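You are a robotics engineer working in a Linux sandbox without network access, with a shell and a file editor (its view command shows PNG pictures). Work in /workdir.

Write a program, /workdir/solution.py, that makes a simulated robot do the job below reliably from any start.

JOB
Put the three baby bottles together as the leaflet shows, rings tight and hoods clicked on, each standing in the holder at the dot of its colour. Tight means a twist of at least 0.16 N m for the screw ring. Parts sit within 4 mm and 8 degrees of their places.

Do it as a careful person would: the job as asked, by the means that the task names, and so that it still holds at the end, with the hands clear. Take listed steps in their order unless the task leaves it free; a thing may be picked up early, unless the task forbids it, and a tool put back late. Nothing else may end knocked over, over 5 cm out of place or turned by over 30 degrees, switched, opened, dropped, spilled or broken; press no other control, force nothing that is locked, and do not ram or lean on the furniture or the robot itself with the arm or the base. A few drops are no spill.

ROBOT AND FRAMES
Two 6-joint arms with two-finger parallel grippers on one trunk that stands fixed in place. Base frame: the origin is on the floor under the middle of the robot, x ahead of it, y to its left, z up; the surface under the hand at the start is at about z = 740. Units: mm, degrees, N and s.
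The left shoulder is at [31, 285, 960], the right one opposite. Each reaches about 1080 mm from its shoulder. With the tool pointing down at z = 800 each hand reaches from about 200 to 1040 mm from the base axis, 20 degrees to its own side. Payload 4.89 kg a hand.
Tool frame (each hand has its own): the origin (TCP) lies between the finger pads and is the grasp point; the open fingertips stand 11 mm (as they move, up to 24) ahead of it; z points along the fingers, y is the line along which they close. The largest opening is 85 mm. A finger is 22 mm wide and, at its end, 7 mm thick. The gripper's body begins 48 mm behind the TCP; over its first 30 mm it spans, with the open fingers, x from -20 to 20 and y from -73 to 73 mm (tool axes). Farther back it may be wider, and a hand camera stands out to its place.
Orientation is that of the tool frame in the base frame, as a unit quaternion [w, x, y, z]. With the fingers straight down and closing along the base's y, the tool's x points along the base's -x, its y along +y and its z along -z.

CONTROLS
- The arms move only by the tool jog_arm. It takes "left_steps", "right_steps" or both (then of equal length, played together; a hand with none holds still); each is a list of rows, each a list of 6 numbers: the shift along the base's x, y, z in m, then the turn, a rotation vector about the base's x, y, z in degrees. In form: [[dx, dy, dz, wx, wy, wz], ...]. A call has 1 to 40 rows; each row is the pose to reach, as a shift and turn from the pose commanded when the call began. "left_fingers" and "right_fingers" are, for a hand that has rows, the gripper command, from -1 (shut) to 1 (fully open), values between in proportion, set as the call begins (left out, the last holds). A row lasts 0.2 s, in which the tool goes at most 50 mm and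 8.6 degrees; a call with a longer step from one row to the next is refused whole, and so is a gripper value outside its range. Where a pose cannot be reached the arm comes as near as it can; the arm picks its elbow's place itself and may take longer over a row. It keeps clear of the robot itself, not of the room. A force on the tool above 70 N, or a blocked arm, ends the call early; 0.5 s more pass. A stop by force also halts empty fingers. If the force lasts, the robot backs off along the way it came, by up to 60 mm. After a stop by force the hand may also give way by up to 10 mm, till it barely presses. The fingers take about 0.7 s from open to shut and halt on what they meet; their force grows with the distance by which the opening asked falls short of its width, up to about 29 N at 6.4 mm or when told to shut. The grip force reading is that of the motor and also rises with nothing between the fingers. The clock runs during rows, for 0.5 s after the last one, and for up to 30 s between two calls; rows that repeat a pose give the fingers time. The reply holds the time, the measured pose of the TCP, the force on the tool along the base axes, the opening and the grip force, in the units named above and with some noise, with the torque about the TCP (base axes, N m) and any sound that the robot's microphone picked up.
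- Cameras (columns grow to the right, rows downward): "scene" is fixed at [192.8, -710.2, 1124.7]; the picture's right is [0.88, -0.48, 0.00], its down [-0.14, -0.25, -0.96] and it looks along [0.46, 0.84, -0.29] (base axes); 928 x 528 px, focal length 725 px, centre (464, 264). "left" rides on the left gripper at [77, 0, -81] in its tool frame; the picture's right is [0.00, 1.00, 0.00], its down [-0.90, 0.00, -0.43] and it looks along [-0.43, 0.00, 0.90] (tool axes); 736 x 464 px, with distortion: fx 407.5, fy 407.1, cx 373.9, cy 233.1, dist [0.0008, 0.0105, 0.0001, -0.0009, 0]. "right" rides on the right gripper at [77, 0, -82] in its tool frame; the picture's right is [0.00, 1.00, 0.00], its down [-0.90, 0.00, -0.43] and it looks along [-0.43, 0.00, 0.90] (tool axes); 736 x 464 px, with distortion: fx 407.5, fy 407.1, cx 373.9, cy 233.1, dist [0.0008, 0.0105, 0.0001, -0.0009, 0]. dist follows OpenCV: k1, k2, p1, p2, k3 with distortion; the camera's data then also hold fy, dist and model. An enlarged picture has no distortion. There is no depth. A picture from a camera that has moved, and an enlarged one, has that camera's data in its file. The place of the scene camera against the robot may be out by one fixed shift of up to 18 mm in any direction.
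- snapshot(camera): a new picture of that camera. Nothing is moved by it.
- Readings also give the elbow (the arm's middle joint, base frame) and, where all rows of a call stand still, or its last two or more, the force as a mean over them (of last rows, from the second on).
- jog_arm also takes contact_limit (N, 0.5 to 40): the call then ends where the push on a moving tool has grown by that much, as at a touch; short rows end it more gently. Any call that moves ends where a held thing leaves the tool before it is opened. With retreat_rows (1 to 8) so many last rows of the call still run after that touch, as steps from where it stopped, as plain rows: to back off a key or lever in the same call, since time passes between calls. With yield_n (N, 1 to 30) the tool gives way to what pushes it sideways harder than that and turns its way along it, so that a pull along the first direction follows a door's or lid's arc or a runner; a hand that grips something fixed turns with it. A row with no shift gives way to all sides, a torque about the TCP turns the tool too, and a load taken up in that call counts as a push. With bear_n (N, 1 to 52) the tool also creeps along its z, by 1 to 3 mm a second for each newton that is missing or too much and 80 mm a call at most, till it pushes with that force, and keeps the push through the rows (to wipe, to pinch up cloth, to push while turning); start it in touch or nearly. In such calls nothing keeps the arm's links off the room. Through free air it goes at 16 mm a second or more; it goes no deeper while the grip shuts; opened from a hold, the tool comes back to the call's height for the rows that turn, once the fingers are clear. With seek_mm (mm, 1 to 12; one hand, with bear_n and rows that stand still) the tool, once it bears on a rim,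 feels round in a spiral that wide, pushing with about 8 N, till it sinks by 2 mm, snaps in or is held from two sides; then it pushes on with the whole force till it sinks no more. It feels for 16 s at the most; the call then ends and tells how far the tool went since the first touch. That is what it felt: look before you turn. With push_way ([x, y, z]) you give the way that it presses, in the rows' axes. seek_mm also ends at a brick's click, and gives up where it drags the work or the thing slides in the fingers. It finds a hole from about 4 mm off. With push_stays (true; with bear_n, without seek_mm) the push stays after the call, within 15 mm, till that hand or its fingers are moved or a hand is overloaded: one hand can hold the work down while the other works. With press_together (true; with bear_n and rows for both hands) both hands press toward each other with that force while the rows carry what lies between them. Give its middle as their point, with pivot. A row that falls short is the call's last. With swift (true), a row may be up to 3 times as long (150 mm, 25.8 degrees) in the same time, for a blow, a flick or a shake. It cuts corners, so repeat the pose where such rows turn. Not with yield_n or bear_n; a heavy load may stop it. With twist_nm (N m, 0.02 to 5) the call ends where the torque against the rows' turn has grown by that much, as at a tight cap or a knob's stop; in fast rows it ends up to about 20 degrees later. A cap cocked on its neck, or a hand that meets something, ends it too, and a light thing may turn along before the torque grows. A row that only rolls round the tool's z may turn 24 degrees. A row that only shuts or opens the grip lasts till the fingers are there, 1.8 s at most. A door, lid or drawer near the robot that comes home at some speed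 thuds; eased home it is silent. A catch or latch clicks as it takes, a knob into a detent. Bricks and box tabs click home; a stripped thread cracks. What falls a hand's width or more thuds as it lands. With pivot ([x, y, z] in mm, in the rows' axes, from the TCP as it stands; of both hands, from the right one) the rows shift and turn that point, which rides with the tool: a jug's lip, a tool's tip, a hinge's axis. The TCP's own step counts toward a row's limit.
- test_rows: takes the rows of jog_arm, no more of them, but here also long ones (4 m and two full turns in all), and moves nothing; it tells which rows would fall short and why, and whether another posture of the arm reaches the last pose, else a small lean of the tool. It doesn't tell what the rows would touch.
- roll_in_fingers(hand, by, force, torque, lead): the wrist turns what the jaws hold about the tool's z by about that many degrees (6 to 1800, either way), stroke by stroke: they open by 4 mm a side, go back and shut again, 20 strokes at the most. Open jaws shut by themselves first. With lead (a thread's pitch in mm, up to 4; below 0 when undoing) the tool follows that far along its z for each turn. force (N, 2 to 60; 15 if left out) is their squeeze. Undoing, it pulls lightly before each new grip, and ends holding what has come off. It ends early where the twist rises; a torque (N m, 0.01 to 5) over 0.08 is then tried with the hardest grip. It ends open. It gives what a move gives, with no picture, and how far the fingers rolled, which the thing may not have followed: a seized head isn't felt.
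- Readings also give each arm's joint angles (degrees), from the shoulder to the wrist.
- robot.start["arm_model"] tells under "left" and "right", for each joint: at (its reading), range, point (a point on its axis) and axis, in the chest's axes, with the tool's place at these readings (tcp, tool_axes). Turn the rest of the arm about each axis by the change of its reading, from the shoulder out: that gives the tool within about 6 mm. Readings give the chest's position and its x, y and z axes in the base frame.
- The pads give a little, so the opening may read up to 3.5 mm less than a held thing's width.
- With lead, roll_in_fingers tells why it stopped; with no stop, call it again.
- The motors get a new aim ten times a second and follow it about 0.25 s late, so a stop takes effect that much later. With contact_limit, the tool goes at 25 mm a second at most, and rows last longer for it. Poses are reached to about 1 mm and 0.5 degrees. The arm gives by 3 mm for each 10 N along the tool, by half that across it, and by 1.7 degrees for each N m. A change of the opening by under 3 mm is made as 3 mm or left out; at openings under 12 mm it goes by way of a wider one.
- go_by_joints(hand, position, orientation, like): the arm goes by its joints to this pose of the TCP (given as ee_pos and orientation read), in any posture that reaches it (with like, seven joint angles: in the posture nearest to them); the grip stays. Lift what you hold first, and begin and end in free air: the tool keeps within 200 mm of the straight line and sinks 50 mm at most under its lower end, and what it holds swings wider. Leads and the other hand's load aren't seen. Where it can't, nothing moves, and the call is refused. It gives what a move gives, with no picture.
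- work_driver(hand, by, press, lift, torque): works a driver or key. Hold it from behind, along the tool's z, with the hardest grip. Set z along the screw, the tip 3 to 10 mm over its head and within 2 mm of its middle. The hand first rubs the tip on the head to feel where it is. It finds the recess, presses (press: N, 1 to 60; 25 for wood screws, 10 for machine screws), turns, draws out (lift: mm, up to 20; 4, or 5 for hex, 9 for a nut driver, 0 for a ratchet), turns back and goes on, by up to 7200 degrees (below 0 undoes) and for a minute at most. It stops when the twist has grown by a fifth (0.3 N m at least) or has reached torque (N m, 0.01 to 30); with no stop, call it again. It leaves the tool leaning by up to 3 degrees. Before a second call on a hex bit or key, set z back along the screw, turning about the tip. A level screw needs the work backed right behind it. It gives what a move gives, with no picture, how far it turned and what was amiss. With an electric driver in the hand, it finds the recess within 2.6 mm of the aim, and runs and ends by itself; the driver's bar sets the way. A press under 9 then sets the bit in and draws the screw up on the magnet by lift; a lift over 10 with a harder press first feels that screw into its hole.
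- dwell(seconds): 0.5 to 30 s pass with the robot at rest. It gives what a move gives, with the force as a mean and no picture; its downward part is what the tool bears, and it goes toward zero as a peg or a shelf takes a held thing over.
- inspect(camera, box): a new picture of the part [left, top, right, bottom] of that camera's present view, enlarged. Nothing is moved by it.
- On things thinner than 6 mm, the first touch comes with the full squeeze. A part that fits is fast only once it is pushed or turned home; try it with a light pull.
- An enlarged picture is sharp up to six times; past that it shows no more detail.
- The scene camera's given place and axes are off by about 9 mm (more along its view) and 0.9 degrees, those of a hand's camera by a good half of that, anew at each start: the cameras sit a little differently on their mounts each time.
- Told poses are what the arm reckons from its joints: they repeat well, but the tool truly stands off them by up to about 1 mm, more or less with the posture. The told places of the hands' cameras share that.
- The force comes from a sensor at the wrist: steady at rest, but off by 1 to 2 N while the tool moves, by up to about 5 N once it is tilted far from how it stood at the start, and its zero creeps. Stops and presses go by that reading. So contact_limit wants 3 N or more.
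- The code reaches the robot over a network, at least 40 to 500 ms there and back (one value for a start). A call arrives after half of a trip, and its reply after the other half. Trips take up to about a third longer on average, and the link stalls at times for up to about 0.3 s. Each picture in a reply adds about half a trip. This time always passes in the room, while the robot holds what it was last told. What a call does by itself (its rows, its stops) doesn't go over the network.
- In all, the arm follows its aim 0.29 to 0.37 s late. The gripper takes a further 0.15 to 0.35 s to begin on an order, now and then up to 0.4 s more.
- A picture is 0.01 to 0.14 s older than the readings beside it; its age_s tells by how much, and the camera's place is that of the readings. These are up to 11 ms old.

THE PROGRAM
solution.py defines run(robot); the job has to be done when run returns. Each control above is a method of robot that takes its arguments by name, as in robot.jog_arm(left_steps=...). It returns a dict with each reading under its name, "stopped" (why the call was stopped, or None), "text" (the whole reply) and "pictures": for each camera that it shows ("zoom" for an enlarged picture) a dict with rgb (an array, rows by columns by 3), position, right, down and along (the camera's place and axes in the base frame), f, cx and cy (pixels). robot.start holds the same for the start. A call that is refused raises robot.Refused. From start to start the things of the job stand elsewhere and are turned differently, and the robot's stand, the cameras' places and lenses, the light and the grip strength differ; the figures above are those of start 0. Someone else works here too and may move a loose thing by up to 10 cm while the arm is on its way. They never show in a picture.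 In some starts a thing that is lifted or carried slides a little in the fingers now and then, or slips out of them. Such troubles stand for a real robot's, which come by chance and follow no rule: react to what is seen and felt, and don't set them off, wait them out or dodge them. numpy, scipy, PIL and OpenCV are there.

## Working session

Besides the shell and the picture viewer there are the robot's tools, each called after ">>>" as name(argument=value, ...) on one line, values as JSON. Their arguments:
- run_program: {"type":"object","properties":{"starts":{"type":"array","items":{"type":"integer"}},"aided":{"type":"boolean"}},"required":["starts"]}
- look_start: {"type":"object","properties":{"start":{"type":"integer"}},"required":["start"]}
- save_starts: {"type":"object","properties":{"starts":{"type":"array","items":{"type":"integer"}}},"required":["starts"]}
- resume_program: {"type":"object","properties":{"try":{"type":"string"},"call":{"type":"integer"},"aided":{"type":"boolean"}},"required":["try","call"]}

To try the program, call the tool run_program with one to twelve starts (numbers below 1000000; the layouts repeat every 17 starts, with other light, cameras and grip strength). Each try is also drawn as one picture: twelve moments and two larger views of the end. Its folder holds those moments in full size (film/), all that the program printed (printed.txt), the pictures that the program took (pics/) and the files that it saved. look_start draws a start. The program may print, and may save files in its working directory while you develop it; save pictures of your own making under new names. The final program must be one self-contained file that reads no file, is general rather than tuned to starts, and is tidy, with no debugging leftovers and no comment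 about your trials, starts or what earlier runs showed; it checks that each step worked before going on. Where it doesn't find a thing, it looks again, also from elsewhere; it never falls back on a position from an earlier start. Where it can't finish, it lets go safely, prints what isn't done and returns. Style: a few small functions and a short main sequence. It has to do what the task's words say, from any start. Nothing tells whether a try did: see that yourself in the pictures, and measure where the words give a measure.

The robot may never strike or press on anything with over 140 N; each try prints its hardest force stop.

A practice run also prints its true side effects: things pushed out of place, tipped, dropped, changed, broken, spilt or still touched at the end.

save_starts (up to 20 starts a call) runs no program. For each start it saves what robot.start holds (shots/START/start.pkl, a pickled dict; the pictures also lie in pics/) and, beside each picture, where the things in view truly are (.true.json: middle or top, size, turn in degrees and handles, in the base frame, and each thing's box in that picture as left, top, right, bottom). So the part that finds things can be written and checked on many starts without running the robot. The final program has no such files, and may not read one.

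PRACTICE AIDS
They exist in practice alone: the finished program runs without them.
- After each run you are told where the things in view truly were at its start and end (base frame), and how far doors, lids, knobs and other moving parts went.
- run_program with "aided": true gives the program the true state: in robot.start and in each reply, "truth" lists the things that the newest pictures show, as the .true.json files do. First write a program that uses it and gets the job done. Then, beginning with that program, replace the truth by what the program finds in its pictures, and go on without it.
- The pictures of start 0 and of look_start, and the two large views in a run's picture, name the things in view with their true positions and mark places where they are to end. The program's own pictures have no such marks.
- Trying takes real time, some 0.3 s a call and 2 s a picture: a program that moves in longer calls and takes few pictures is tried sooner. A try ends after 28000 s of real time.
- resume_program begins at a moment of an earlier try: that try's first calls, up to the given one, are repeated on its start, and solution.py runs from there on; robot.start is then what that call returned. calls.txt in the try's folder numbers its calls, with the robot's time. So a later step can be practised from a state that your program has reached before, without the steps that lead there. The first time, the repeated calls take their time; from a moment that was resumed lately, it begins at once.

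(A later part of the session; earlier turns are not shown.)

```bash
cd /workdir && grep -B9 -A9 '!! lower_onto' runs/019_start117/log.txt | cut -c1-200; grep -B16 -A3 "fingers missed the vent; l" runs/019_start{118,122}/log.txt | grep -E "seen|approach|fingers|study" | cut -c24-200; grep -A28 "fingers missed the vent; l" runs/019_start118/log.txt | grep vent | cut -c1-150; grep -B8 -A2 "left the tool; the commanded pose is now the measured one \[" runs/019_start122/log.txt | cut -c1-200
```

```text
 703 1397.7   take  <yellow hood [715.5 317.3 750. ] t0 s0.97 [err [ 0.5 -0.7  0.5] true tilt 0]> <left h11 lean0 op68 m12 tilt0>
 706 1405.0      seen <yellow hood [715.6 317.2 750. ] t0 s0.95 [err [ 0.6 -0.8  0.5] true tilt 0]> snug 0.74 shift [ 0.1 -0.1  0. ] 
 709 1413.2      approach left [715.6 317.2 776.1] short None off [ 0.1 -0.8  0.5] F [-0.8  0.2  0.3]
 710 1415.7      fingers left 0 -> 44.4 41.5 F [-1.   0.6  2.7]
 712 1418.9   = take left 
 716 1424.2       H[631.6  86.1 756. ] 2.14
 716 1424.2     seen <yellow ring [630.2  85.8 856. ] t0 s0.67 [err [-0.8 -0.2  0. ] true tilt 0]> snug 0.53 shift [-1.4 -0.3  0. ] 
 716 1424.2   lower_onto left <yellow hood [630.2  85.8 866.5] t0 s0.00 [err [  2.2 -86.2   1. ] true tilt 0]>
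 718 1431.0      approach left [630.3  85.8 893.3] short None off [ 0.4  0.2 -4.5] F [-1.5 -0.1  0.3]
 718 1431.0    !! lower_onto the yellow hood found nothing to rest on
 718 1431.0   !! do_step the yellow hood found nothing to rest on
 718 1431.0  The yellow bottle, at its hood: the yellow hood found nothing to rest on; looking again.
 718 1431.0  clear_hands 
 718 1431.0   put_away left
 718 1431.0    put_down left <left h11 lean0 op68 m10 tilt0> <yellow hood [ 734.1 -117.5  750. ] t0 s0.00 [err [ 104.1 -203.5 -117.5] true tilt 0]>
 723 1442.3       approach left [ 734.2 -117.6  776.8] short None off [ 0.6 -0.3 -5.4] F [-1.2  0.7  1. ]
 726 1447.5    = put_down <yellow hood [ 734.1 -117.5  750. ] t0 s0.00 [err [-0.9  0.5  0.5] true tilt 0]> 
 729 1454.7  survey 
 757 1493.1   check_bottle  teal True
xt- 258  466.0     seen <teal bottle [635.  177.6 756. ] t0 s0.89 [err [0.  1.6 0. ] true tilt 0]> snug 0.65 shift [-1.   0.1  0. ] 
xt- 260  471.9      approach left [634.9 177.7 882.5] short 4.60 off [-0.1 -0.7  4.6] F [-0.9  0.3  1.2]
xt- 264  476.7     seen <vent [635.9 176.7 852. ] t0 s1.00 [err [0.9 0.7 0. ] true tilt 0]> snug 0.72 shift [ 0.8 -0.9  0. ] 
xt- 272  492.9      study <vent [474.4 279.8 740.9] t2 s0.92 [err [-0.3  1.5  0.9] true tilt 0]> snug 0.59
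xt- 276  497.6      seen <vent [475.  279.3 740. ] t0 s1.00 [err [0.  1.3 0. ] true tilt 0]> snug 0.80 shift [ 0.3 -0.2  0. ] 
xt- 279  504.6      approach left [475.  279.3 770.5] short None off [ 0.4 -0.3  0. ] F [-0.1  0.  -0.3]
xt- 280  506.3      fingers left 0 -> 0.0 20.7 F [ 0.1  0.2 -0.1]
xt- 280  506.3    !! take the fingers missed the vent
xt- 280  506.3   !! do_step the fingers missed the vent
xt: 280  506.3  The yellow bottle, at its vent: the fingers missed the vent; looking again.
xt- 281  507.8     fingers left 14.0 -> 14.0 0.1 F [-0.1  0.1 -0.1]
xt- 409  719.1     seen <yellow bottle [725.1 113.4 756. ] t0 s0.72 [err [ 0.1 -0.6  0. ] true tilt 0]> snug 0.68 shift [ 0.3 -2.   0. ] 
xt- 411  724.4      approach left [725.  113.7 883. ] short 5.00 off [-0.4  0.4  5. ] F [0.  0.1 1.1]
xt- 415  728.8     seen <vent [725.1 113.8 852. ] t0 s1.00 [err [0.1 0.8 0. ] true tilt 0]> snug 0.67 shift [0.  0.4 0. ] 
xt- 423  745.9      study <vent [778.2 441.2 751. ] t2 s1.00 [err [ 0.3 -0.1  1. ] true tilt 0]> snug 0.63
xt- 426  749.2      seen <vent [778.5 440.8 750. ] t0 s1.00 [err [ 0.5 -0.2  0. ] true tilt 0]> snug 0.57 shift [ 0.2 -0.   0. ] 
xt- 429  755.8      approach left [778.5 440.8 780.5] short None off [ 0.1 -0.4  0. ] F [-0.2  0.3  0.4]
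xt- 430  757.4      fingers left 0 -> 0.0 18.1 F [-0.2 -0.1  0.5]
xt- 430  757.4    !! take the fingers missed the vent
xt- 430  757.4   !! do_step the fingers missed the vent
xt: 430  757.4  The pink bottle, at its vent: the fingers missed the vent; looking again.
xt- 431  758.7     fingers left 14.0 -> 13.9 0.0 F [0.1 0.  0.4]
 280  506.3  The yellow bottle, at its vent: the fingers missed the vent; looking again.
 314  552.4      <vent [409.5 339.  741.2] t6 s1.00 [err [-0.5  1.8  1.1] true tilt 0]>
 314  552.4      <vent [492.8 359.5 750.3] t7 s1.00 [err [0.9 1.7 0.2] true tilt 0]>
 314  552.4  built {'teal': ['bottle', 'vent'], 'yellow': ['bottle'], 'pink': ['bottle']}
 314  552.4  do_step  vent yellow
 314  552.4   examine  <vent [492.8 359.5 750.3] t7 s1.00 [err [0.9 1.7 0.2] true tilt 0]>
 320  565.5      study <vent [490.5 358.1 750.9] t1 s0.97 [err [-0.5  1.3  0.9] true tilt 0]> snug 0.59
 320  565.5   = examine <vent [490.5 358.3 750. ] t0 s0.97 [err [-0.5  1.3  0. ] true tilt 0]> 
 320  565.5   take  <vent [490.5 358.3 750. ] t0 s0.97 [err [-0.5  1.3  0. ] true tilt 0]> <left h15 lean0 op52 m12 tilt0>
 323  571.9      seen <vent [491.2 358.3 750. ] t0 s1.00 [err [0.2 1.3 0. ] true tilt 0]> snug 0.73 shift [ 0.7 -0.   0. ] 
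 202  342.6      * stopped in row 8 (left hand): the force on the tool changed by as much as was asked; the commanded pose now li [] [725.7 119.5 863.9] F [-0.1  0.   1. ]
 202  342.6      approach left [725.6 119.6 839.9] short 24.00 off [ 0.1 -0.1 24. ] F [-0.1  0.   1. ]
 205  346.5      * stopped in row 4 (left hand): the force on the tool changed by as much as was asked; the commanded pose now li [] [725.7 119.5 863.2] F [-0.1 -0.1 -0.3]
 205  346.5      approach left [725.6 119.6 839.9] short 23.30 off [ 0.1 -0.1 23.3] F [-0.1 -0.1 -0.3]
 208  350.4      * stopped in row 4 (left hand): the force on the tool changed by as much as was asked; the commanded pose now li [] [726.5 119.6 863.9] F [-0.6 -0.3  1.3]
 208  350.4      approach left [727.1 119.6 839.9] short 24.00 off [-0.6 -0.  24. ] F [-0.6 -0.3  1.3]
 211  354.1      * stopped in row 4 (left hand): the force on the tool changed by as much as was asked; the commanded pose now li [] [726.7 120.8 865.3] F [-0.1 -0.1  0.8]
 211  354.1      approach left [726.3 120.9 839.9] short 25.40 off [ 0.4 -0.1 25.4] F [-0.1 -0.1  0.8]
 213  356.4      * stopped in row 2 (left hand): the held thing left the tool; the commanded pose is now the measured one [] [725.  121.  873.6] F [ 1.   0.  -0.4]
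 213  356.4    !! lower_onto the left arm was stopped in row 2 (left hand): the held thing left the tool; the commanded pose is now the measured one
 213  356.4   !! do_step the left arm was stopped in row 2 (left hand): the held thing left the tool; the commanded pose is now the measured one
```

```bash
cd /workdir; wc -l dev/p*.py dev/dbg.py; cat dev/build.sh; cat dev/p0_head.py dev/p1*.py
```

```text
  156 dev/p0_head.py
  208 dev/p1_vision.py
  191 dev/p2_find.py
  136 dev/p3_room.py
  256 dev/p4_plan.py
  177 dev/p5_robot.py
  467 dev/p6_job.py
  100 dev/dbg.py
 1691 total
#!/bin/bash
cd /workdir; cat dev/p[0-9]_*.py > solution.py
[ "$1" = dbg ] && cat dev/dbg.py >> solution.py
python3 -c "import solution" && wc -l solution.py; rm -rf __pycache__
"""Assemble three baby bottles in their holder: bottles, vents, teats, screw rings, hoods.

Lengths are in mm and angles in degrees. A pose is a position and a rotation matrix in the base frame.
"""
import itertools
from collections import Counter, namedtuple
from contextlib import suppress
from dataclasses import dataclass, field, replace
from functools import lru_cache

import cv2
import numpy as np
from scipy.optimize import least_squares
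from scipy.spatial.distance import cdist
from scipy.spatial.transform import Rotation

UP = np.array([0.0, 0.0, 1.0])
DOWN = np.diag([-1.0, 1.0, -1.0])
TABLE_Z, MAT_Z, PLATE_Z = 740.0, 750.0, 756.0
COLOURS = ("teal", "yellow", "pink")
HANDS = ("left", "right")

# Every part is round. Its outline is a list of (height over its foot, radius).
OUTLINES = {
    "bottle": [(0, 0), (0, 25.8), (58, 25.8), (58, 24), (85.5, 24), (96, 16), (110, 16), (110, 0)],
    "vent": [(0, 0), (0, 13.3), (14, 13.3), (14, 17), (15.9, 17), (15.9, 9.3), (18.7, 9.3), (20, 8), (20, 0)],
    "teat": [(0, 0), (0, 17), (2.1, 17), (2.1, 12.8), (12.5, 12.6), (15, 11.2), (22.3, 4.9), (27, 4.7),
             (31.6, 5.8), (35, 4.5), (36, 3), (36, 0)],
    "ring": [(0, 19), (0, 24.9), (9.2, 24.9), (9.2, 21.5), (17, 21.5), (18, 20.5), (18, 14.3), (17, 13.4),
             (15.6, 13.4), (15.6, 19), (0, 19)],
    "hood": [(0, 0), (0, 25), (22, 25), (42, 17), (45, 13.4), (45, 0)],
}
SLEEVE_TOP = 58
WHOLE = (-np.inf, np.inf)
# The tilt at which a part rests when it lies on its side.
LYING = {"bottle": 90, "vent": 78, "teat": 110, "ring": 90, "hood": 90}


class Trouble(Exception):
    """A step did not go as planned."""


def unit(v):
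    return v / np.maximum(np.linalg.norm(v, axis=-1, keepdims=True), 1e-9)


def turn(axis, degrees):
    return Rotation.from_rotvec(np.multiply(axis, degrees), degrees=True).as_matrix()


def heading(degrees):
    return np.array([np.cos(np.radians(degrees)), np.sin(np.radians(degrees)), 0.0])


def bearing(v):
    return np.degrees(np.arctan2(v[1], v[0]))


def angle_between(a, b):
    return np.degrees(np.arccos(np.clip(unit(a) @ unit(b), -1, 1)))


def wrap(degrees):
    return (degrees + 180) % 360 - 180


def swing(axis):
    """The shortest rotation that takes the vertical to this axis."""
    side = np.cross(UP, axis)
    return turn(unit(side) if np.linalg.norm(side) > 1e-6 else heading(0), angle_between(UP, axis))


@lru_cache(None)
def distance_table(kind):
    """Signed distance to the outline, in half-millimetre cells from 40 mm under the foot on."""
    solid = np.zeros((400, 301), np.uint8)
    outline = np.array(OUTLINES[kind], float)
    for side in (-1, 1):
        corners = np.c_[150 + 2 * side * outline[:, 1], 80 + 2 * outline[:, 0]]
        cv2.fillPoly(solid, [np.round(corners).astype(np.int32)], 1)
    outside, inside = (cv2.distanceTransform(m, cv2.DIST_L2, 0) for m in (1 - solid, solid))
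    return (outside - np.maximum(inside - 1, 0))[:, 150:] / 2


@dataclass(eq=False)
class Part:
    """A part at a pose, how well pictures agree with that, and between which of its heights they can show it."""
    kind: str
    colour: str
    foot: np.ndarray
    axis: np.ndarray = field(default_factory=UP.copy)
    score: float = 0.0
    shows: tuple = WHOLE

    def __str__(self):
        return self.kind if self.kind in ("vent", "teat") else f"{self.colour} {self.kind}"

    @property
    def height(self):
        return max(h for h, _ in OUTLINES[self.kind])

    @property
    def radius(self):
        return max(r for _, r in OUTLINES[self.kind])

    @property
    def middle(self):
        return self.at(self.height / 2)

    @property
    def size(self):
        return np.hypot(self.radius, self.height / 2)

    @property
    def tilt(self):
        return angle_between(self.axis, UP)

    @property
    def tipping(self):
        """From less tilt than this the part falls back onto its foot."""
        return np.degrees(np.arctan2(OUTLINES[self.kind][1][1], self.height / 2))

    def at(self, height):
        return self.foot + height * self.axis

    def moved(self, shift, rotation=np.eye(3), about=0.0):
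        return replace(self, foot=rotation @ (self.foot - about) + about + shift, axis=rotation @ self.axis)

    def surface(self):
        """Points on the circles of the outline."""
        spokes = np.array([heading(a) for a in range(0, 360, 20)]) @ swing(self.axis).T
        return np.vstack([self.at(h) + r * spokes for h, r in OUTLINES[self.kind] if r])

    def distance(self, points):
        offset = points - self.foot
        height = offset @ self.axis
        radius = np.sqrt(np.maximum((offset * offset).sum(-1) - height ** 2, 0))
        h, r = np.clip(height, -40, 159), np.minimum(radius, 75)
        table = distance_table(self.kind)
        return table[(2 * h + 80.5).astype(int), (2 * r + 0.5).astype(int)] + np.hypot(height - h, radius - r)


# ---------------------------------------------------------------- the gripper's shape, in the tool's axes

def fingertip(gap):
    """How far the fingertips stand ahead of the TCP at this opening."""
    return np.sqrt(57.15 ** 2 - (gap / 2 - 4.9) ** 2) - 32.4


def finger_sections(gap):
    """Corners of the cross sections of both fingers, from the tip to the palm."""
    tip, inner = fingertip(gap), gap / 2
    cuts = [(11, inner, inner + 7, tip), (11, inner, inner + 13, tip - 37), (19.5, inner, inner + 32, tip - 50),
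            (20, 0, 62 + gap / 8, -66), (20, 0, 62 + gap / 8, -92)]
    finger = np.array([[(x, near, z), (x, far, z), (-x, far, z), (-x, near, z)] for x, near, far, z in cuts])
    return finger, finger * [1, -1, 1]


# ---------------------------------------------------------------- pictures

# A tint is a wedge of hues in the plane (log R/G, log B/G), and how far inside it a colour counts in full.
TINTS = {"teal": (150, 215, 0.16), "yellow": (-125, -71, 0.1), "pink": (-15, 44, 0.12),
         "purple": (44, 105, 0.08), "tan": (-84, -58, 0.13), "blue": (95, 160, 0.04), "wood": (-80, -35, 0.06)}
MAP_CORNER, MAP_SIZE = np.array([300, -550]), (900, 1350)
SHIFTS = np.eye(6)[:3]
ANY_MOTION = np.eye(6)


class View:
    """An undistorted picture with its camera."""

    def __init__(self, picture, tool, mount=np.zeros(6), white=np.zeros(2)):
        self.tool, self.told = tool, picture
        self.focal = np.array([picture["f"], picture.get("fy", picture["f"])])
        self.centre = np.array([picture["cx"], picture["cy"]])
        rgb = np.ascontiguousarray(picture["rgb"])
        if "dist" in picture:
            matrix = np.vstack([np.c_[np.diag(self.focal), self.centre], [0, 0, 1]])
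            rgb = cv2.undistort(rgb, matrix, np.array(picture["dist"], float))
        red, green, blue = cv2.split(np.log(cv2.GaussianBlur(rgb.astype(np.float32), (0, 0), 0.9) + 8))
        self.light = (red + green + blue) / 3
        self.chroma = np.dstack([red - green, blue - green]) - white.astype(np.float32)
        self.open = np.zeros(self.light.shape, np.uint8)
        self.open[3:-3, 3:-3] = 1
        self.remount(mount)

    def remount(self, mount):
        """Correct the told camera by a shift and a turn in the tool's axes."""
        rotation = self.tool[1]
        self.position = self.told["position"] + rotation @ mount[:3]
        self.axes = np.array([self.told[k] for k in ("right", "down", "along")]) @ turn(rotation @ mount[3:], 1).T

    def project(self, points):
        local = (points - self.position) @ self.axes.T
        return self.centre + self.focal * local[..., :2] / np.maximum(local[..., 2:], 1)

    def grain(self, part):
        """The width of a pixel at the part."""
        return np.linalg.norm(part.middle - self.position) / self.focal[0]

    def on_level(self, pixels, z):
        rays = np.insert((pixels - self.centre) / self.focal, 2, 1, axis=-1) @ self.axes
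        return self.position + rays * (z - self.position[2]) / rays[..., 2:]

    def sample(self, image, points):
        """Values of an image at a two-dimensional array of points in the room."""
        return cv2.remap(image, self.project(points).astype(np.float32), None, cv2.INTER_LINEAR)

    def from_above(self, image, z):
        """The image as a map of the level z: one cell a millimetre from MAP_CORNER on, columns along x."""
        camera = np.vstack([np.c_[np.diag(self.focal), self.centre], [0, 0, 1]]) @ self.axes
        mapping = np.c_[camera[:, :2], camera @ ([*MAP_CORNER, z] - self.position)]
        return cv2.warpPerspective(image, mapping, MAP_SIZE, flags=cv2.INTER_LINEAR | cv2.WARP_INVERSE_MAP)

    def sees(self, points):
        return self.sample(self.open, np.reshape(points, (-1, 1, 3)))[:, 0] > 0

    def block(self, points):
        """Leave out what the convex hull of these points covers."""
        points = points[(points - self.position) @ self.axes[2] > 5]
        if len(points) > 2:
            hull = cv2.convexHull(np.clip(self.project(points), -9999, 9999).astype(np.int32))
            cv2.fillConvexPoly(self.open, hull, 0)

    def block_fingers(self, gap):
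        position, rotation = self.tool
        for finger in finger_sections(gap):
            for piece in np.hstack([finger[:-1], finger[1:]]):
                self.block(position + (piece + np.sign(piece - piece.mean(0))) @ rotation.T)


def tint(chroma, name):
    """How much, from 0 to 1, these chroma values are of the named colour."""
    if name == "white":
        return np.clip(2.2 - np.linalg.norm(chroma, axis=-1) / 0.11, 0, 1)
    low, high, full = TINTS[name]
    inside = np.minimum(chroma @ heading(low + 90)[:2], chroma @ heading(high - 90)[:2])
    return np.clip(inside / full, 0, 1)


def blobs(view, mask, least):
    """Middles and areas of the patches of a mask."""
    mask = cv2.morphologyEx(mask.astype(np.uint8) & view.open, cv2.MORPH_OPEN, np.ones((3, 3)))
    _, _, stats, middles = cv2.connectedComponentsWithStats(mask)
    return [(m, s[4]) for m, s in zip(middles[1:], stats[1:]) if s[4] >= least]


# ---------------------------------------------------------------- fitting outlines to pictures

@lru_cache(None)
def mesh(kind):
    """Corner circles of the outline and the mantles between them: heights, radii, normals and spacing."""
    outline = np.array(OUTLINES[kind], float)
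    steps = np.diff(outline, axis=0)
    normals = unit(np.c_[-steps[:, 1], steps[:, 0]])
    angles = np.radians(np.arange(0, 360, 7.5))
    circles = [(i, a) for i in range(1, len(steps)) for a in angles[::2 if outline[i, 1] < 10 else 1]]
    mantles = [(i, f) for i, step in enumerate(steps) if abs(step[0]) > 1.5
               for n in [int(np.ceil(np.hypot(*step) / 3))] for f in (np.arange(n) + 0.5) / n]
    return outline, steps, normals, np.array(circles), np.reshape(mantles, (-1, 2))


def contour(part, eye):
    """Points of the part's visible contour, their outward normals, and whether the background lies behind them."""
    outline, steps, normals, circles, mantles = mesh(part.kind)
    frame = swing(part.axis)
    ex, ey, ez = (eye - part.foot) @ frame
    reach, towards = np.hypot(ex, ey) + 1e-6, np.arctan2(ey, ex)

    corner, angle = circles[:, 0].astype(int), circles[:, 1]
    h, r = outline[corner].T
    sight = np.c_[ez - h, reach * np.cos(angle) - r]
    below, above = (normals[corner - 1] * sight).sum(1) > 0, (normals[corner] * sight).sum(1) > 0
    painted = (part.kind == "bottle") & (corner == 3) & above
    keep = (below != above) | painted
    outward = np.where(painted[:, None], [1, 0], normals[corner - 1] + normals[corner])
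    rows = [np.c_[h, r, angle, outward, 0 * h, 0 * h, 0 * h + 1, painted][keep]]

    piece = mantles[:, 0].astype(int)
    h, r = (outline[piece] + mantles[:, 1:] * steps[piece]).T
    cosine = (r - normals[piece, 0] * (ez - h) / normals[piece, 1]) / reach
    for side in (-1, 1):
        angle = side * np.arccos(np.clip(cosine, -1, 1))
        rows.append(np.c_[h, r, angle, normals[piece], steps[piece], 0 * h, 0 * h][abs(cosine) < 1])

    h, r, angle, out_h, out_r, run_h, run_r, run_round, painted = np.vstack(rows).T[:, :, None]
    spoke = np.c_[np.cos(angle + towards), np.sin(angle + towards), 0 * angle] @ frame.T
    points = part.foot + h * part.axis + r * spoke
    rays = unit(points - eye)
    normal = unit(np.cross(run_h * part.axis + run_r * spoke + run_round * np.cross(part.axis, spoke), rays))
    normal *= np.sign((normal * (out_h * part.axis + out_r * spoke)).sum(1, keepdims=True))
    depth = np.linspace(-2, 2, 51) * part.size
    solid = part.distance((points + 1.2 * normal)[:, None] + depth[:, None] * rays[:, None]) <= 0
    painted = painted[:, 0] > 0
    visible = (~solid[:, :25].any(1) | painted) & (h[:, 0] > part.shows[0]) & (h[:, 0] < part.shows[1])
    return points[visible], normal[visible], (~solid.any(1) | painted)[visible]


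def cross_sections(part, view, offsets):
    """Colours across the contour: points, normals, outer flags, the part's own tint and the raw channels."""
    points, normals, outer = contour(part, view.position)
    lines = points[:, None] + offsets[:, None] * normals[:, None]
    seen = view.sample(view.open, lines[:, [0, len(offsets) // 2, -1]]).all(1)
    if not seen.any():
        return None
    lines, points = lines[seen], points[seen]
    chroma, light = view.sample(view.chroma, lines), view.sample(view.light, lines)
    own = tint(chroma, part.colour)
    if part.kind == "bottle":
        clear = (points - part.foot) @ part.axis > SLEEVE_TOP + 0.1
        own[clear] = tint(chroma[clear], "white")
    return points, normals[seen], outer[seen], own, np.dstack([chroma, light])


def edge_offsets(part, view, reach, sharp):
    """Where, along its normal, the picture shows each contour point, and how clearly."""
    offsets = np.linspace(-1.5, 1.5, 37) * reach
    sections = cross_sections(part, view, offsets)
    if sections is None:
        return np.zeros((0, 3)), np.zeros((0, 3)), np.zeros(0), np.zeros(0)
    points, normals, outer, own, channels = sections
    span = np.subtract.outer(np.arange(37), np.arange(6, 31))
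    step = np.sign(span) * np.exp(-(span / (2.5 if sharp else 6.0)) ** 2)
    step /= np.abs(step).sum(0) / 2
    strength = np.maximum(-own @ step, 0)
    if sharp:
        change = np.linalg.norm(np.einsum("nsc,st->ntc", channels, step) * [1, 1, 0.6], axis=-1)
        strength = change * (1 + 2 * strength)
    else:
        strength *= outer[:, None]
    best = np.clip((strength * (1 - 0.4 * np.linspace(-1, 1, 25) ** 2)).argmax(1), 1, 23)
    left, peak, right = (strength[np.arange(len(best)), best + k] for k in (-1, 0, 1))
    between = np.clip((left - right) / np.minimum(2 * (left - 2 * peak + right), -1e-6), -1, 1)
    return points, normals, (best - 12 + between) * reach / 12, np.minimum(peak / (0.25 if sharp else 0.6), 1) ** 2


def fit(part, views, motions, reaches, sharp=False):
    """Move the part, by the given motions (shift, turn) only, until its contour lies on the pictures' edges."""
    motions = np.asarray(motions)
    for reach in reaches:
        found = [edge_offsets(part, view, reach, sharp) for view in views]
        points, normals, offsets, clarity = (np.concatenate(x) for x in zip(*found))
        slopes = np.c_[normals, np.cross(points - part.middle, normals) / part.size] @ motions.T
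        change = np.zeros(len(motions))
        for tolerance in (1, 0.5, 0.25, 0.15):
            weights = clarity / (1 + ((offsets - slopes @ change) / (tolerance * reach)) ** 2)
            weighted = slopes.T * weights
            change = np.linalg.solve(weighted @ slopes + 0.05 * np.eye(len(motions)), weighted @ offsets)
        motion = change @ motions
        part = part.moved(motion[:3], turn(np.degrees(motion[3:]), 1 / part.size), part.middle)
    return replace(part, score=agreement(part, views))


def agreement(part, views):
    """The share of the outer contour that has the part's colour within and another one without."""
    hits = total = 0
    for view in views:
        margin = 0.8 + 1.3 * view.grain(part)
        sections = cross_sections(part, view, np.array([-4 - margin, -margin, 0, margin, 1.5 * margin]))
        if sections is not None:
            own = sections[3][sections[2]]
            hits += np.clip(2 * (own[:, :2] - own[:, 3:].min(1, keepdims=True)), 0, [0.7, 1]).max(1).sum()
            total += len(own)
    return hits / max(total, 30)
```

```bash
cd /workdir; cat dev/p2*.py dev/p3*.py
```

```text
# ---------------------------------------------------------------- finding the holder

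CUP_PITCH, CUP_DEPTH, DOT_TO_CUP = 86.0, 28.0, 45.0
Dot = namedtuple("Dot", "colour place white")


@dataclass
class Holder:
    """The middle dot, the bearing from the dots to the cups, and the colours in their order along the row."""
    dot: np.ndarray
    back: float
    order: tuple

    def dot_of(self, colour):
        return self.dot + (self.order.index(colour) - 1) * CUP_PITCH * heading(self.back + 90)

    def cup_of(self, colour):
        return self.dot_of(colour) + DOT_TO_CUP * heading(self.back)

    def distance(self, points):
        local = (points - self.cup_of(self.order[1])) @ turn(UP, self.back)
        plate = box_distance(local - [-10, 0, -3], [48, 131, 3])
        return np.minimum(plate, box_distance(local, [30, CUP_PITCH + 30, CUP_DEPTH]))


def box_distance(points, half):
    excess = np.abs(points) - half
    return np.linalg.norm(np.maximum(excess, 0), axis=-1) + np.minimum(excess.max(-1), 0)


def find_dots(view):
    """For each colour, the round spots of a dot's size that have more of it than all their surroundings."""
    chroma = view.from_above(view.chroma, PLATE_Z)
    seen = cv2.erode(view.from_above(view.open, PLATE_Z), np.ones((25, 25)), borderValue=0)
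    cells = np.dstack(np.meshgrid(np.arange(-12, 13), np.arange(-12, 13)))
    spread = np.linalg.norm(cells, axis=-1)
    rim = abs(spread - 11.5) < 0.5
    found = {colour: [] for colour in COLOURS}
    for colour, hue in zip(COLOURS, (178, -82, 24)):
        amount = (chroma @ heading(hue)[:2]).astype(np.float32)
        around = cv2.dilate(cv2.GaussianBlur(amount, (0, 0), 1.5), rim.astype(np.uint8))
        contrast = (cv2.GaussianBlur(amount, (0, 0), 4) - around) * seen
        for row, column in np.argwhere((contrast > 0.03) & (contrast == cv2.dilate(contrast, np.ones((15, 15))))):
            patch = chroma[row - 12:row + 13, column - 12:column + 13]
            white = np.median(patch[rim], axis=0)
            own = np.median(patch[spread < 5], axis=0) - white
            share = np.clip(4 * (patch - white) @ own / (own @ own + 1e-9) - 0.9, 0, 1) * (spread < 11.5)
            if abs(wrap(bearing(own) - hue)) > 20 or not 185 < share.sum() < 320 or np.linalg.norm(white) > 0.3:
                continue
            narrow, wide = np.linalg.eigvalsh(np.cov(cells.reshape(-1, 2).T, aweights=share.ravel()))
            if narrow > 0.8 * wide:
                middle = np.average(cells.reshape(-1, 2), 0, share.ravel()) + (column, row)
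                found[colour].append(Dot(colour, np.r_[MAP_CORNER + middle, PLATE_Z], white))
    return found


def find_holder(view):
    """The holder, if the picture shows three dots in an even row with the white plate on one side only."""
    for dots in itertools.product(*find_dots(view).values()):
        for a, b, c in itertools.permutations(dots):
            row = c.place - a.place
            if abs(np.linalg.norm(row) - 2 * CUP_PITCH) > 9 or np.linalg.norm(a.place + row / 2 - b.place) > 3:
                continue
            between = b.place + np.outer([-0.3, -0.25, -0.2, 0.2, 0.25, 0.3], row)
            lines = np.array([between + step * heading(bearing(row) - 90) for step in (0, 18, -22)])
            plate, behind, before = np.dstack([view.sample(view.chroma, lines), view.sample(view.light, lines)])
            like, unlike = (np.median(np.linalg.norm(side - plate, axis=1)) for side in (behind, before))
            if view.sees(lines).all() and unlike > max(0.25, 1.5 * like):
                middle = (a.place + b.place + c.place) / 3
                return Holder(middle, bearing(row) - 90, (a.colour, b.colour, c.colour))
    return None


def solve_mount(sightings, holder):
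    """The camera's error on its mount, and the holder, that make all sightings (view, colour, pixel) agree."""
    def placed(x):
        return replace(holder, dot=holder.dot + [x[6], x[7], 0], back=holder.back + x[8])

    def misses(x):
        for view in {view for view, _, _ in sightings}:
            view.remount(x[:6])
        offsets = [view.on_level(pixel, PLATE_Z) - placed(x).dot_of(colour) for view, colour, pixel in sightings]
        return np.r_[np.array(offsets)[:, :2].ravel(), 0.03 * x[:3], 0.3 * x[3:6]]

    x = least_squares(misses, np.zeros(9), loss="soft_l1", f_scale=0.4, x_scale=[5, 5, 5, 1, 1, 1, 5, 5, 1]).x
    return x[:6], placed(x)


# ---------------------------------------------------------------- finding the loose parts

AXES = [-UP] + [unit(heading(a) + rise * UP) for rise in (0, 1.2, -1.2) for a in range(0, 360, 45 if rise == 0 else 90)]


def candidates(views, colour):
    """Places on the table near which something of this colour shows."""
    spots = []
    for view in views:
        for pixel, area in blobs(view, tint(view.chroma, colour) > 0.6, 60):
            place = view.on_level(pixel, MAT_Z + 15)
            depth = (place - view.position) @ view.axes[2]
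            if depth > 0 and area * (depth / view.focal[0]) ** 2 > 200:
                spots.append(place)
    spots = np.reshape(spots, (-1, 3))
    spots = spots[(abs(spots[:, :2] - MAP_CORNER - np.divide(MAP_SIZE, 2)) < np.divide(MAP_SIZE, 2)).all(1)]
    places = []
    while len(spots):
        near = np.linalg.norm(spots[:, None] - spots, axis=-1) < 18
        group = near[near.sum(1).argmax()]
        places.append(spots[group].mean(0))
        spots = spots[~group]
    return [place for place in places if shown(views, place, colour)]


def shown(views, place, colour):
    """Whether at least two pictures, and most of those that see the place, have the colour close to it."""
    around = place + np.array([[heading(a) * r for a in range(0, 360, 30)] for r in (5, 12, 19)])
    votes = [(tint(v.sample(v.chroma, around), colour) > 0.5).mean() > 0.1 for v in views if v.sees(place)[0]]
    return sum(votes) >= max(2, 0.6 * len(votes))


def laid(kind, colour, place, axis):
    """A part that rests with this axis so that its coloured bulk is over the place."""
    part = Part(kind, colour, place, axis)
    part = part.moved(-axis * min(part.height, SLEEVE_TOP) / 2)
    return part.moved(UP * (MAT_Z - 3 - part.surface()[:, 2].min()))


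def best_pose(kind, colour, place, views, axes):
    """The best fitting pose of such a part on the table near the place, starting from each of the axes."""
    views = [view for view in views if view.sees(place)[0]]
    tries = [fit(laid(kind, colour, place, axis), views, SHIFTS[:2], (14, 8)) for axis in axes]
    tries = [fit(part, views, ANY_MOTION, (7, 5, 4, 3)) for part in sorted(tries, key=lambda p: -p.score)[:4]]
    tries = [part for part in tries if TABLE_Z - 9 < part.surface()[:, 2].min() < MAT_Z + 40]
    return max(tries, key=lambda p: p.score, default=Part(kind, colour, place))


def find_parts(views, wanted, known=()):
    """The known parts and as many of the wanted (kind, colour) pairs as the pictures show besides."""
    wanted, found = list(wanted), list(known)
    places = {colour: candidates(views, colour) for colour in {colour for _, colour in wanted}}
    for axes, least in (([UP], 0.72), ([UP] + AXES, 0.45)):
        fits = [best_pose(kind, colour, place, views, axes) for kind, colour in sorted(set(wanted))
                for place in places[colour] if all(part.distance(place) > 6 for part in found)]
        for part in sorted(fits, key=lambda p: -p.score):
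            apart = all(other.distance(part.surface()).min() > -4 and
                        np.linalg.norm(other.middle - part.middle) > 15 for other in found)
            if part.score > least and apart and (part.kind, part.colour) in wanted:
                wanted.remove((part.kind, part.colour))
                found.append(fit(part, views, ANY_MOTION, (4, 3, 3, 2, 2), sharp=True))
    return found


def snugness(part, views):
    """The share of the contour that lies right on a clear edge."""
    reach = max(1.5, 5 * views[0].grain(part))
    _, _, offsets, clarity = (np.concatenate(x) for x in zip(*(edge_offsets(part, v, reach, True) for v in views)))
    return (clarity * np.exp(-(3 * offsets / reach) ** 2)).sum() / max(len(offsets), 40)


def cone(axis, leans):
    """Directions round an axis, about 15 degrees apart, at each of these angles to it."""
    return [swing(axis) @ turn(heading(a), lean) @ UP
            for lean in leans for a in np.linspace(0, 360, max(1, int(lean / 2.6)), endpoint=False)]


def snuggest(parts, views, count):
    return sorted(parts, key=lambda part: -snugness(part, views) - 0.3 * part.score)[:count]


def close_fit(part, views, axes):
    """The snuggest pose of the part, starting from each of these axes."""
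    bulk = 10 if part.kind == "teat" else part.height / 2
    tries = [replace(part, foot=part.at(bulk) - bulk * axis, axis=axis, shows=part.shows if axis[2] > 0.8 else WHOLE)
             for axis in axes]
    tries = [fit(fit(p, views, SHIFTS, (6, 4)), views, SHIFTS, (3, 2), sharp=True) for p in tries]
    tries = [fit(p, views, ANY_MOTION, (3, 2, 2, 1.5), sharp=True) for p in snuggest(tries, views, 5)]
    return fit(snuggest(tries, views, 1)[0], views, ANY_MOTION, (1.5, 1, 1, 1), sharp=True)


def study(part, views):
    """The exact pose, from close-up pictures, of a part that is roughly known."""
    part = fit(part, views, SHIFTS[:2], (12, 8))
    axes = cone(UP if part.tilt < 40 else part.axis, (0, 15, 30) if part.kind == "teat" else (0, 18)) + [part.axis]
    if part.kind in ("ring", "vent", "hood"):
        axes += [-UP] if part.tilt < 40 else [-axis for axis in axes]
    seen = close_fit(part, views, axes)
    if seen.score < 0.78 or snugness(seen, views) < 0.38:
        seen = snuggest([seen, close_fit(part, views, cone(UP, (0, 45, LYING[part.kind])) + [-UP])], views, 1)[0]
    return seen


# ---------------------------------------------------------------- the room

LEAFLET_WIDTH, LEAFLET_HEIGHT, LEAFLET_DEPTH, LEAFLET_LEAN = 420, 265, 205, 30
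# The order of the leaflet's steps, and how high each part's foot sits in the finished bottle.
SEATS = {"bottle": 756.0, "vent": 852.0, "teat": 868.0, "ring": 856.0, "hood": 865.0}
# How much higher a part rests before it is screwed or pressed home, and between which heights it shows on its seat.
PROUD = {"ring": 5.0, "hood": 1.5}
SHOWS = {"bottle": (CUP_DEPTH + 2, SLEEVE_TOP + 1), "vent": (13, np.inf)}
OWN_COLOUR = {"vent": "purple", "teat": "tan"}


def table_map(views, colour, z):
    """The mean and the greatest amount of a colour that the pictures show at each cell of the level z."""
    seen = np.array([view.from_above(view.open, z) for view in views])
    amounts = seen * [view.from_above(tint(view.chroma, colour).astype(np.float32), z) for view in views]
    return (amounts.sum(0) / np.maximum(seen.sum(0), 1)).astype(np.float32), amounts.max(0)


def find_mat(views):
    """Middle, turn and half size of the blue mat."""
    blue = cv2.morphologyEx((table_map(views, "blue", MAT_Z)[0] > 0.45).astype(np.uint8), cv2.MORPH_OPEN, np.ones((9, 9)))
    outlines = cv2.findContours(blue, cv2.RETR_EXTERNAL, cv2.CHAIN_APPROX_SIMPLE)[0]
    if not outlines:
        return None
    middle, size, angle = cv2.minAreaRect(max(outlines, key=cv2.contourArea))
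    return np.r_[MAP_CORNER + middle, TABLE_Z], turn(UP, angle), np.r_[np.array(size) / 2 - 2, MAT_Z - TABLE_Z]


def find_leaflet(views, beyond):
    """Middle and turn of the edge on which the leaflet stands, further ahead than the given x."""
    white, best = table_map(views, "white", TABLE_Z)[0], (0.4, None)
    white[:, :max(0, int(beyond - MAP_CORNER[0]))] = 1
    cells = np.dstack(np.meshgrid(np.arange(-70, 71), np.arange(-250, 251)))
    for angle in np.arange(-12, 12.1, 0.75):
        depth, side = cells @ heading(angle)[:2], abs(cells @ heading(angle + 90)[:2]) - LEAFLET_WIDTH / 2
        strip, front = (abs(depth - 6) < 5) & (side < 25), (abs(depth + 6) < 5) & (side < 0)
        pattern = (strip * -np.sign(side) - front) / front.sum()
        _, match, _, corner = cv2.minMaxLoc(cv2.matchTemplate(white, pattern.astype(np.float32), cv2.TM_CCORR))
        if match > best[0]:
            best = match, (np.r_[MAP_CORNER + corner + (70, 250), TABLE_Z], turn(UP, angle))
    return best[1]


def leaflet_distance(points, foot, rotation):
    """Distance from the leaflet's leaning sheet, its struts and base, and from the wall and its sill behind."""
    depth, side, height = ((points - foot) @ rotation).T
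    front, beside = np.c_[-depth, height] @ heading(LEAFLET_LEAN)[:2], abs(side) - LEAFLET_WIDTH / 2
    sheet = np.max([front, -front - 25, beside, height - LEAFLET_HEIGHT], axis=0)
    struts = np.max([front, beside + 40, height - LEAFLET_HEIGHT], axis=0)
    wall = foot[0] + LEAFLET_DEPTH - points[:, 0]
    sill = np.maximum(wall - 65, abs(points[:, 2] - 1210) - 20)
    return np.min([sheet, struts, np.max([front, beside, height], axis=0), wall, sill], axis=0)


class Room:
    """What is known of the table and the things on it."""

    def __init__(self):
        self.holder = self.mat = self.leaflet = self.bare = None
        self.loose = []
        self.built = {colour: [] for colour in COLOURS}
        self.finished = set()

    def map_out(self, views):
        self.mat, self.leaflet = find_mat(views), find_leaflet(views, self.holder.dot[0] + 60)
        if self.mat is None or self.leaflet is None:
            raise Trouble("the mat or the leaflet is not in the pictures")
        wood = (table_map(views, "wood", TABLE_Z)[1] > 0.5).astype(np.uint8)
        self.bare = cv2.distanceTransform(cv2.morphologyEx(wood, cv2.MORPH_CLOSE, np.ones((5, 5))), cv2.DIST_L2, 3)

    def seat(self, kind, colour):
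        """A part where it belongs in the bottle of this colour."""
        height = SEATS[kind] + PROUD.get(kind, 0) * ((kind, colour) not in self.finished)
        foot = self.holder.cup_of(colour) + UP * (height - PLATE_Z)
        return Part(kind, OWN_COLOUR.get(kind, colour), foot, shows=SHOWS.get(kind, WHOLE))

    def fitted(self, without=()):
        return [self.seat(kind, colour) for colour in COLOURS if colour not in without for kind in self.built[colour]]

    def lacking(self):
        """Kind and colour of the parts that are neither built in nor known to lie about."""
        needed = Counter((kind, OWN_COLOUR.get(kind, colour)) for kind in SEATS for colour in COLOURS)
        return list((needed - Counter((part.kind, part.colour) for part in self.loose + self.fitted())).elements())

    def under(self, part):
        """The colours of the bottles on which a part lies."""
        return [colour for colour in COLOURS if np.linalg.norm((part.middle - self.holder.cup_of(colour))[:2]) < 25]

    def lying_on(self, colour):
        return [part for part in self.loose if colour in self.under(part)]

    def off_mat(self, place):
        """How far a place lies outside the mat's edge; below zero on the mat."""
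        middle, rotation, half = self.mat
        return box_distance(((place - middle) @ rotation)[..., :2], half[:2])

    def distance(self, points, without=()):
        """Distance of points from all but the given parts and colours' bottles. The table may be neared more."""
        gaps = [points[:, 2] - TABLE_Z + 2.5]
        if self.holder:
            gaps.append(self.holder.distance(points))
        if self.mat and self.leaflet:
            middle, rotation, half = self.mat
            gaps += [box_distance((points - middle) @ rotation, half) + 2.5, leaflet_distance(points, *self.leaflet)]
        low, high = points.min(0) - 130, points.max(0) + 130
        gaps += [part.distance(points) for part in self.loose + self.fitted(without)
                 if part not in without and (part.foot > low).all() and (part.foot < high).all()]
        return np.min(gaps, axis=0)

    def free_spots(self, part, radius):
        """Flat places with room for a part, the roomiest and most central first."""
        middle, rotation, half = self.mat
        grid = np.array(list(itertools.product(*(np.arange(-h - 160, h + 160, 20) for h in half[:2]), [0])))
        places = middle + grid @ rotation.T
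        places = places[(places[:, :2] > MAP_CORNER + 80).all(1) & (places[:, :2] < MAP_CORNER + MAP_SIZE).all(1)]
        outside, (column, row) = self.off_mat(places), (places[:, :2] - MAP_CORNER).astype(int).T
        places[outside < 0, 2] = MAT_Z
        room = self.side_room(places, part)
        flat = (outside < -radius - 4) | (self.bare[row, column] > radius + 25)
        far = np.linalg.norm(places - (2 * middle + part.foot) / 3, axis=1)
        merit = np.minimum(room - radius, 55) - 0.06 * far - 12 * (outside > 0)
        spots = []
        for index in np.argsort(-merit):
            if flat[index] and room[index] > radius + 18 and all(np.linalg.norm(places[index] - s) > 50 for s in spots):
                spots.append(places[index])
        return spots

    def side_room(self, places, without):
        """Distance along the table from each place to the nearest thing."""
        rooms = [self.holder.distance(places), ((self.leaflet[0] - places) @ self.leaflet[1])[:, 0]]
        for part in self.loose:
            if part is not without:
                rooms.append(cdist(places[:, :2], part.surface()[:, :2]).min(1) - part.radius * (part.distance(places) < 12))
        return np.min(rooms, axis=0)
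```

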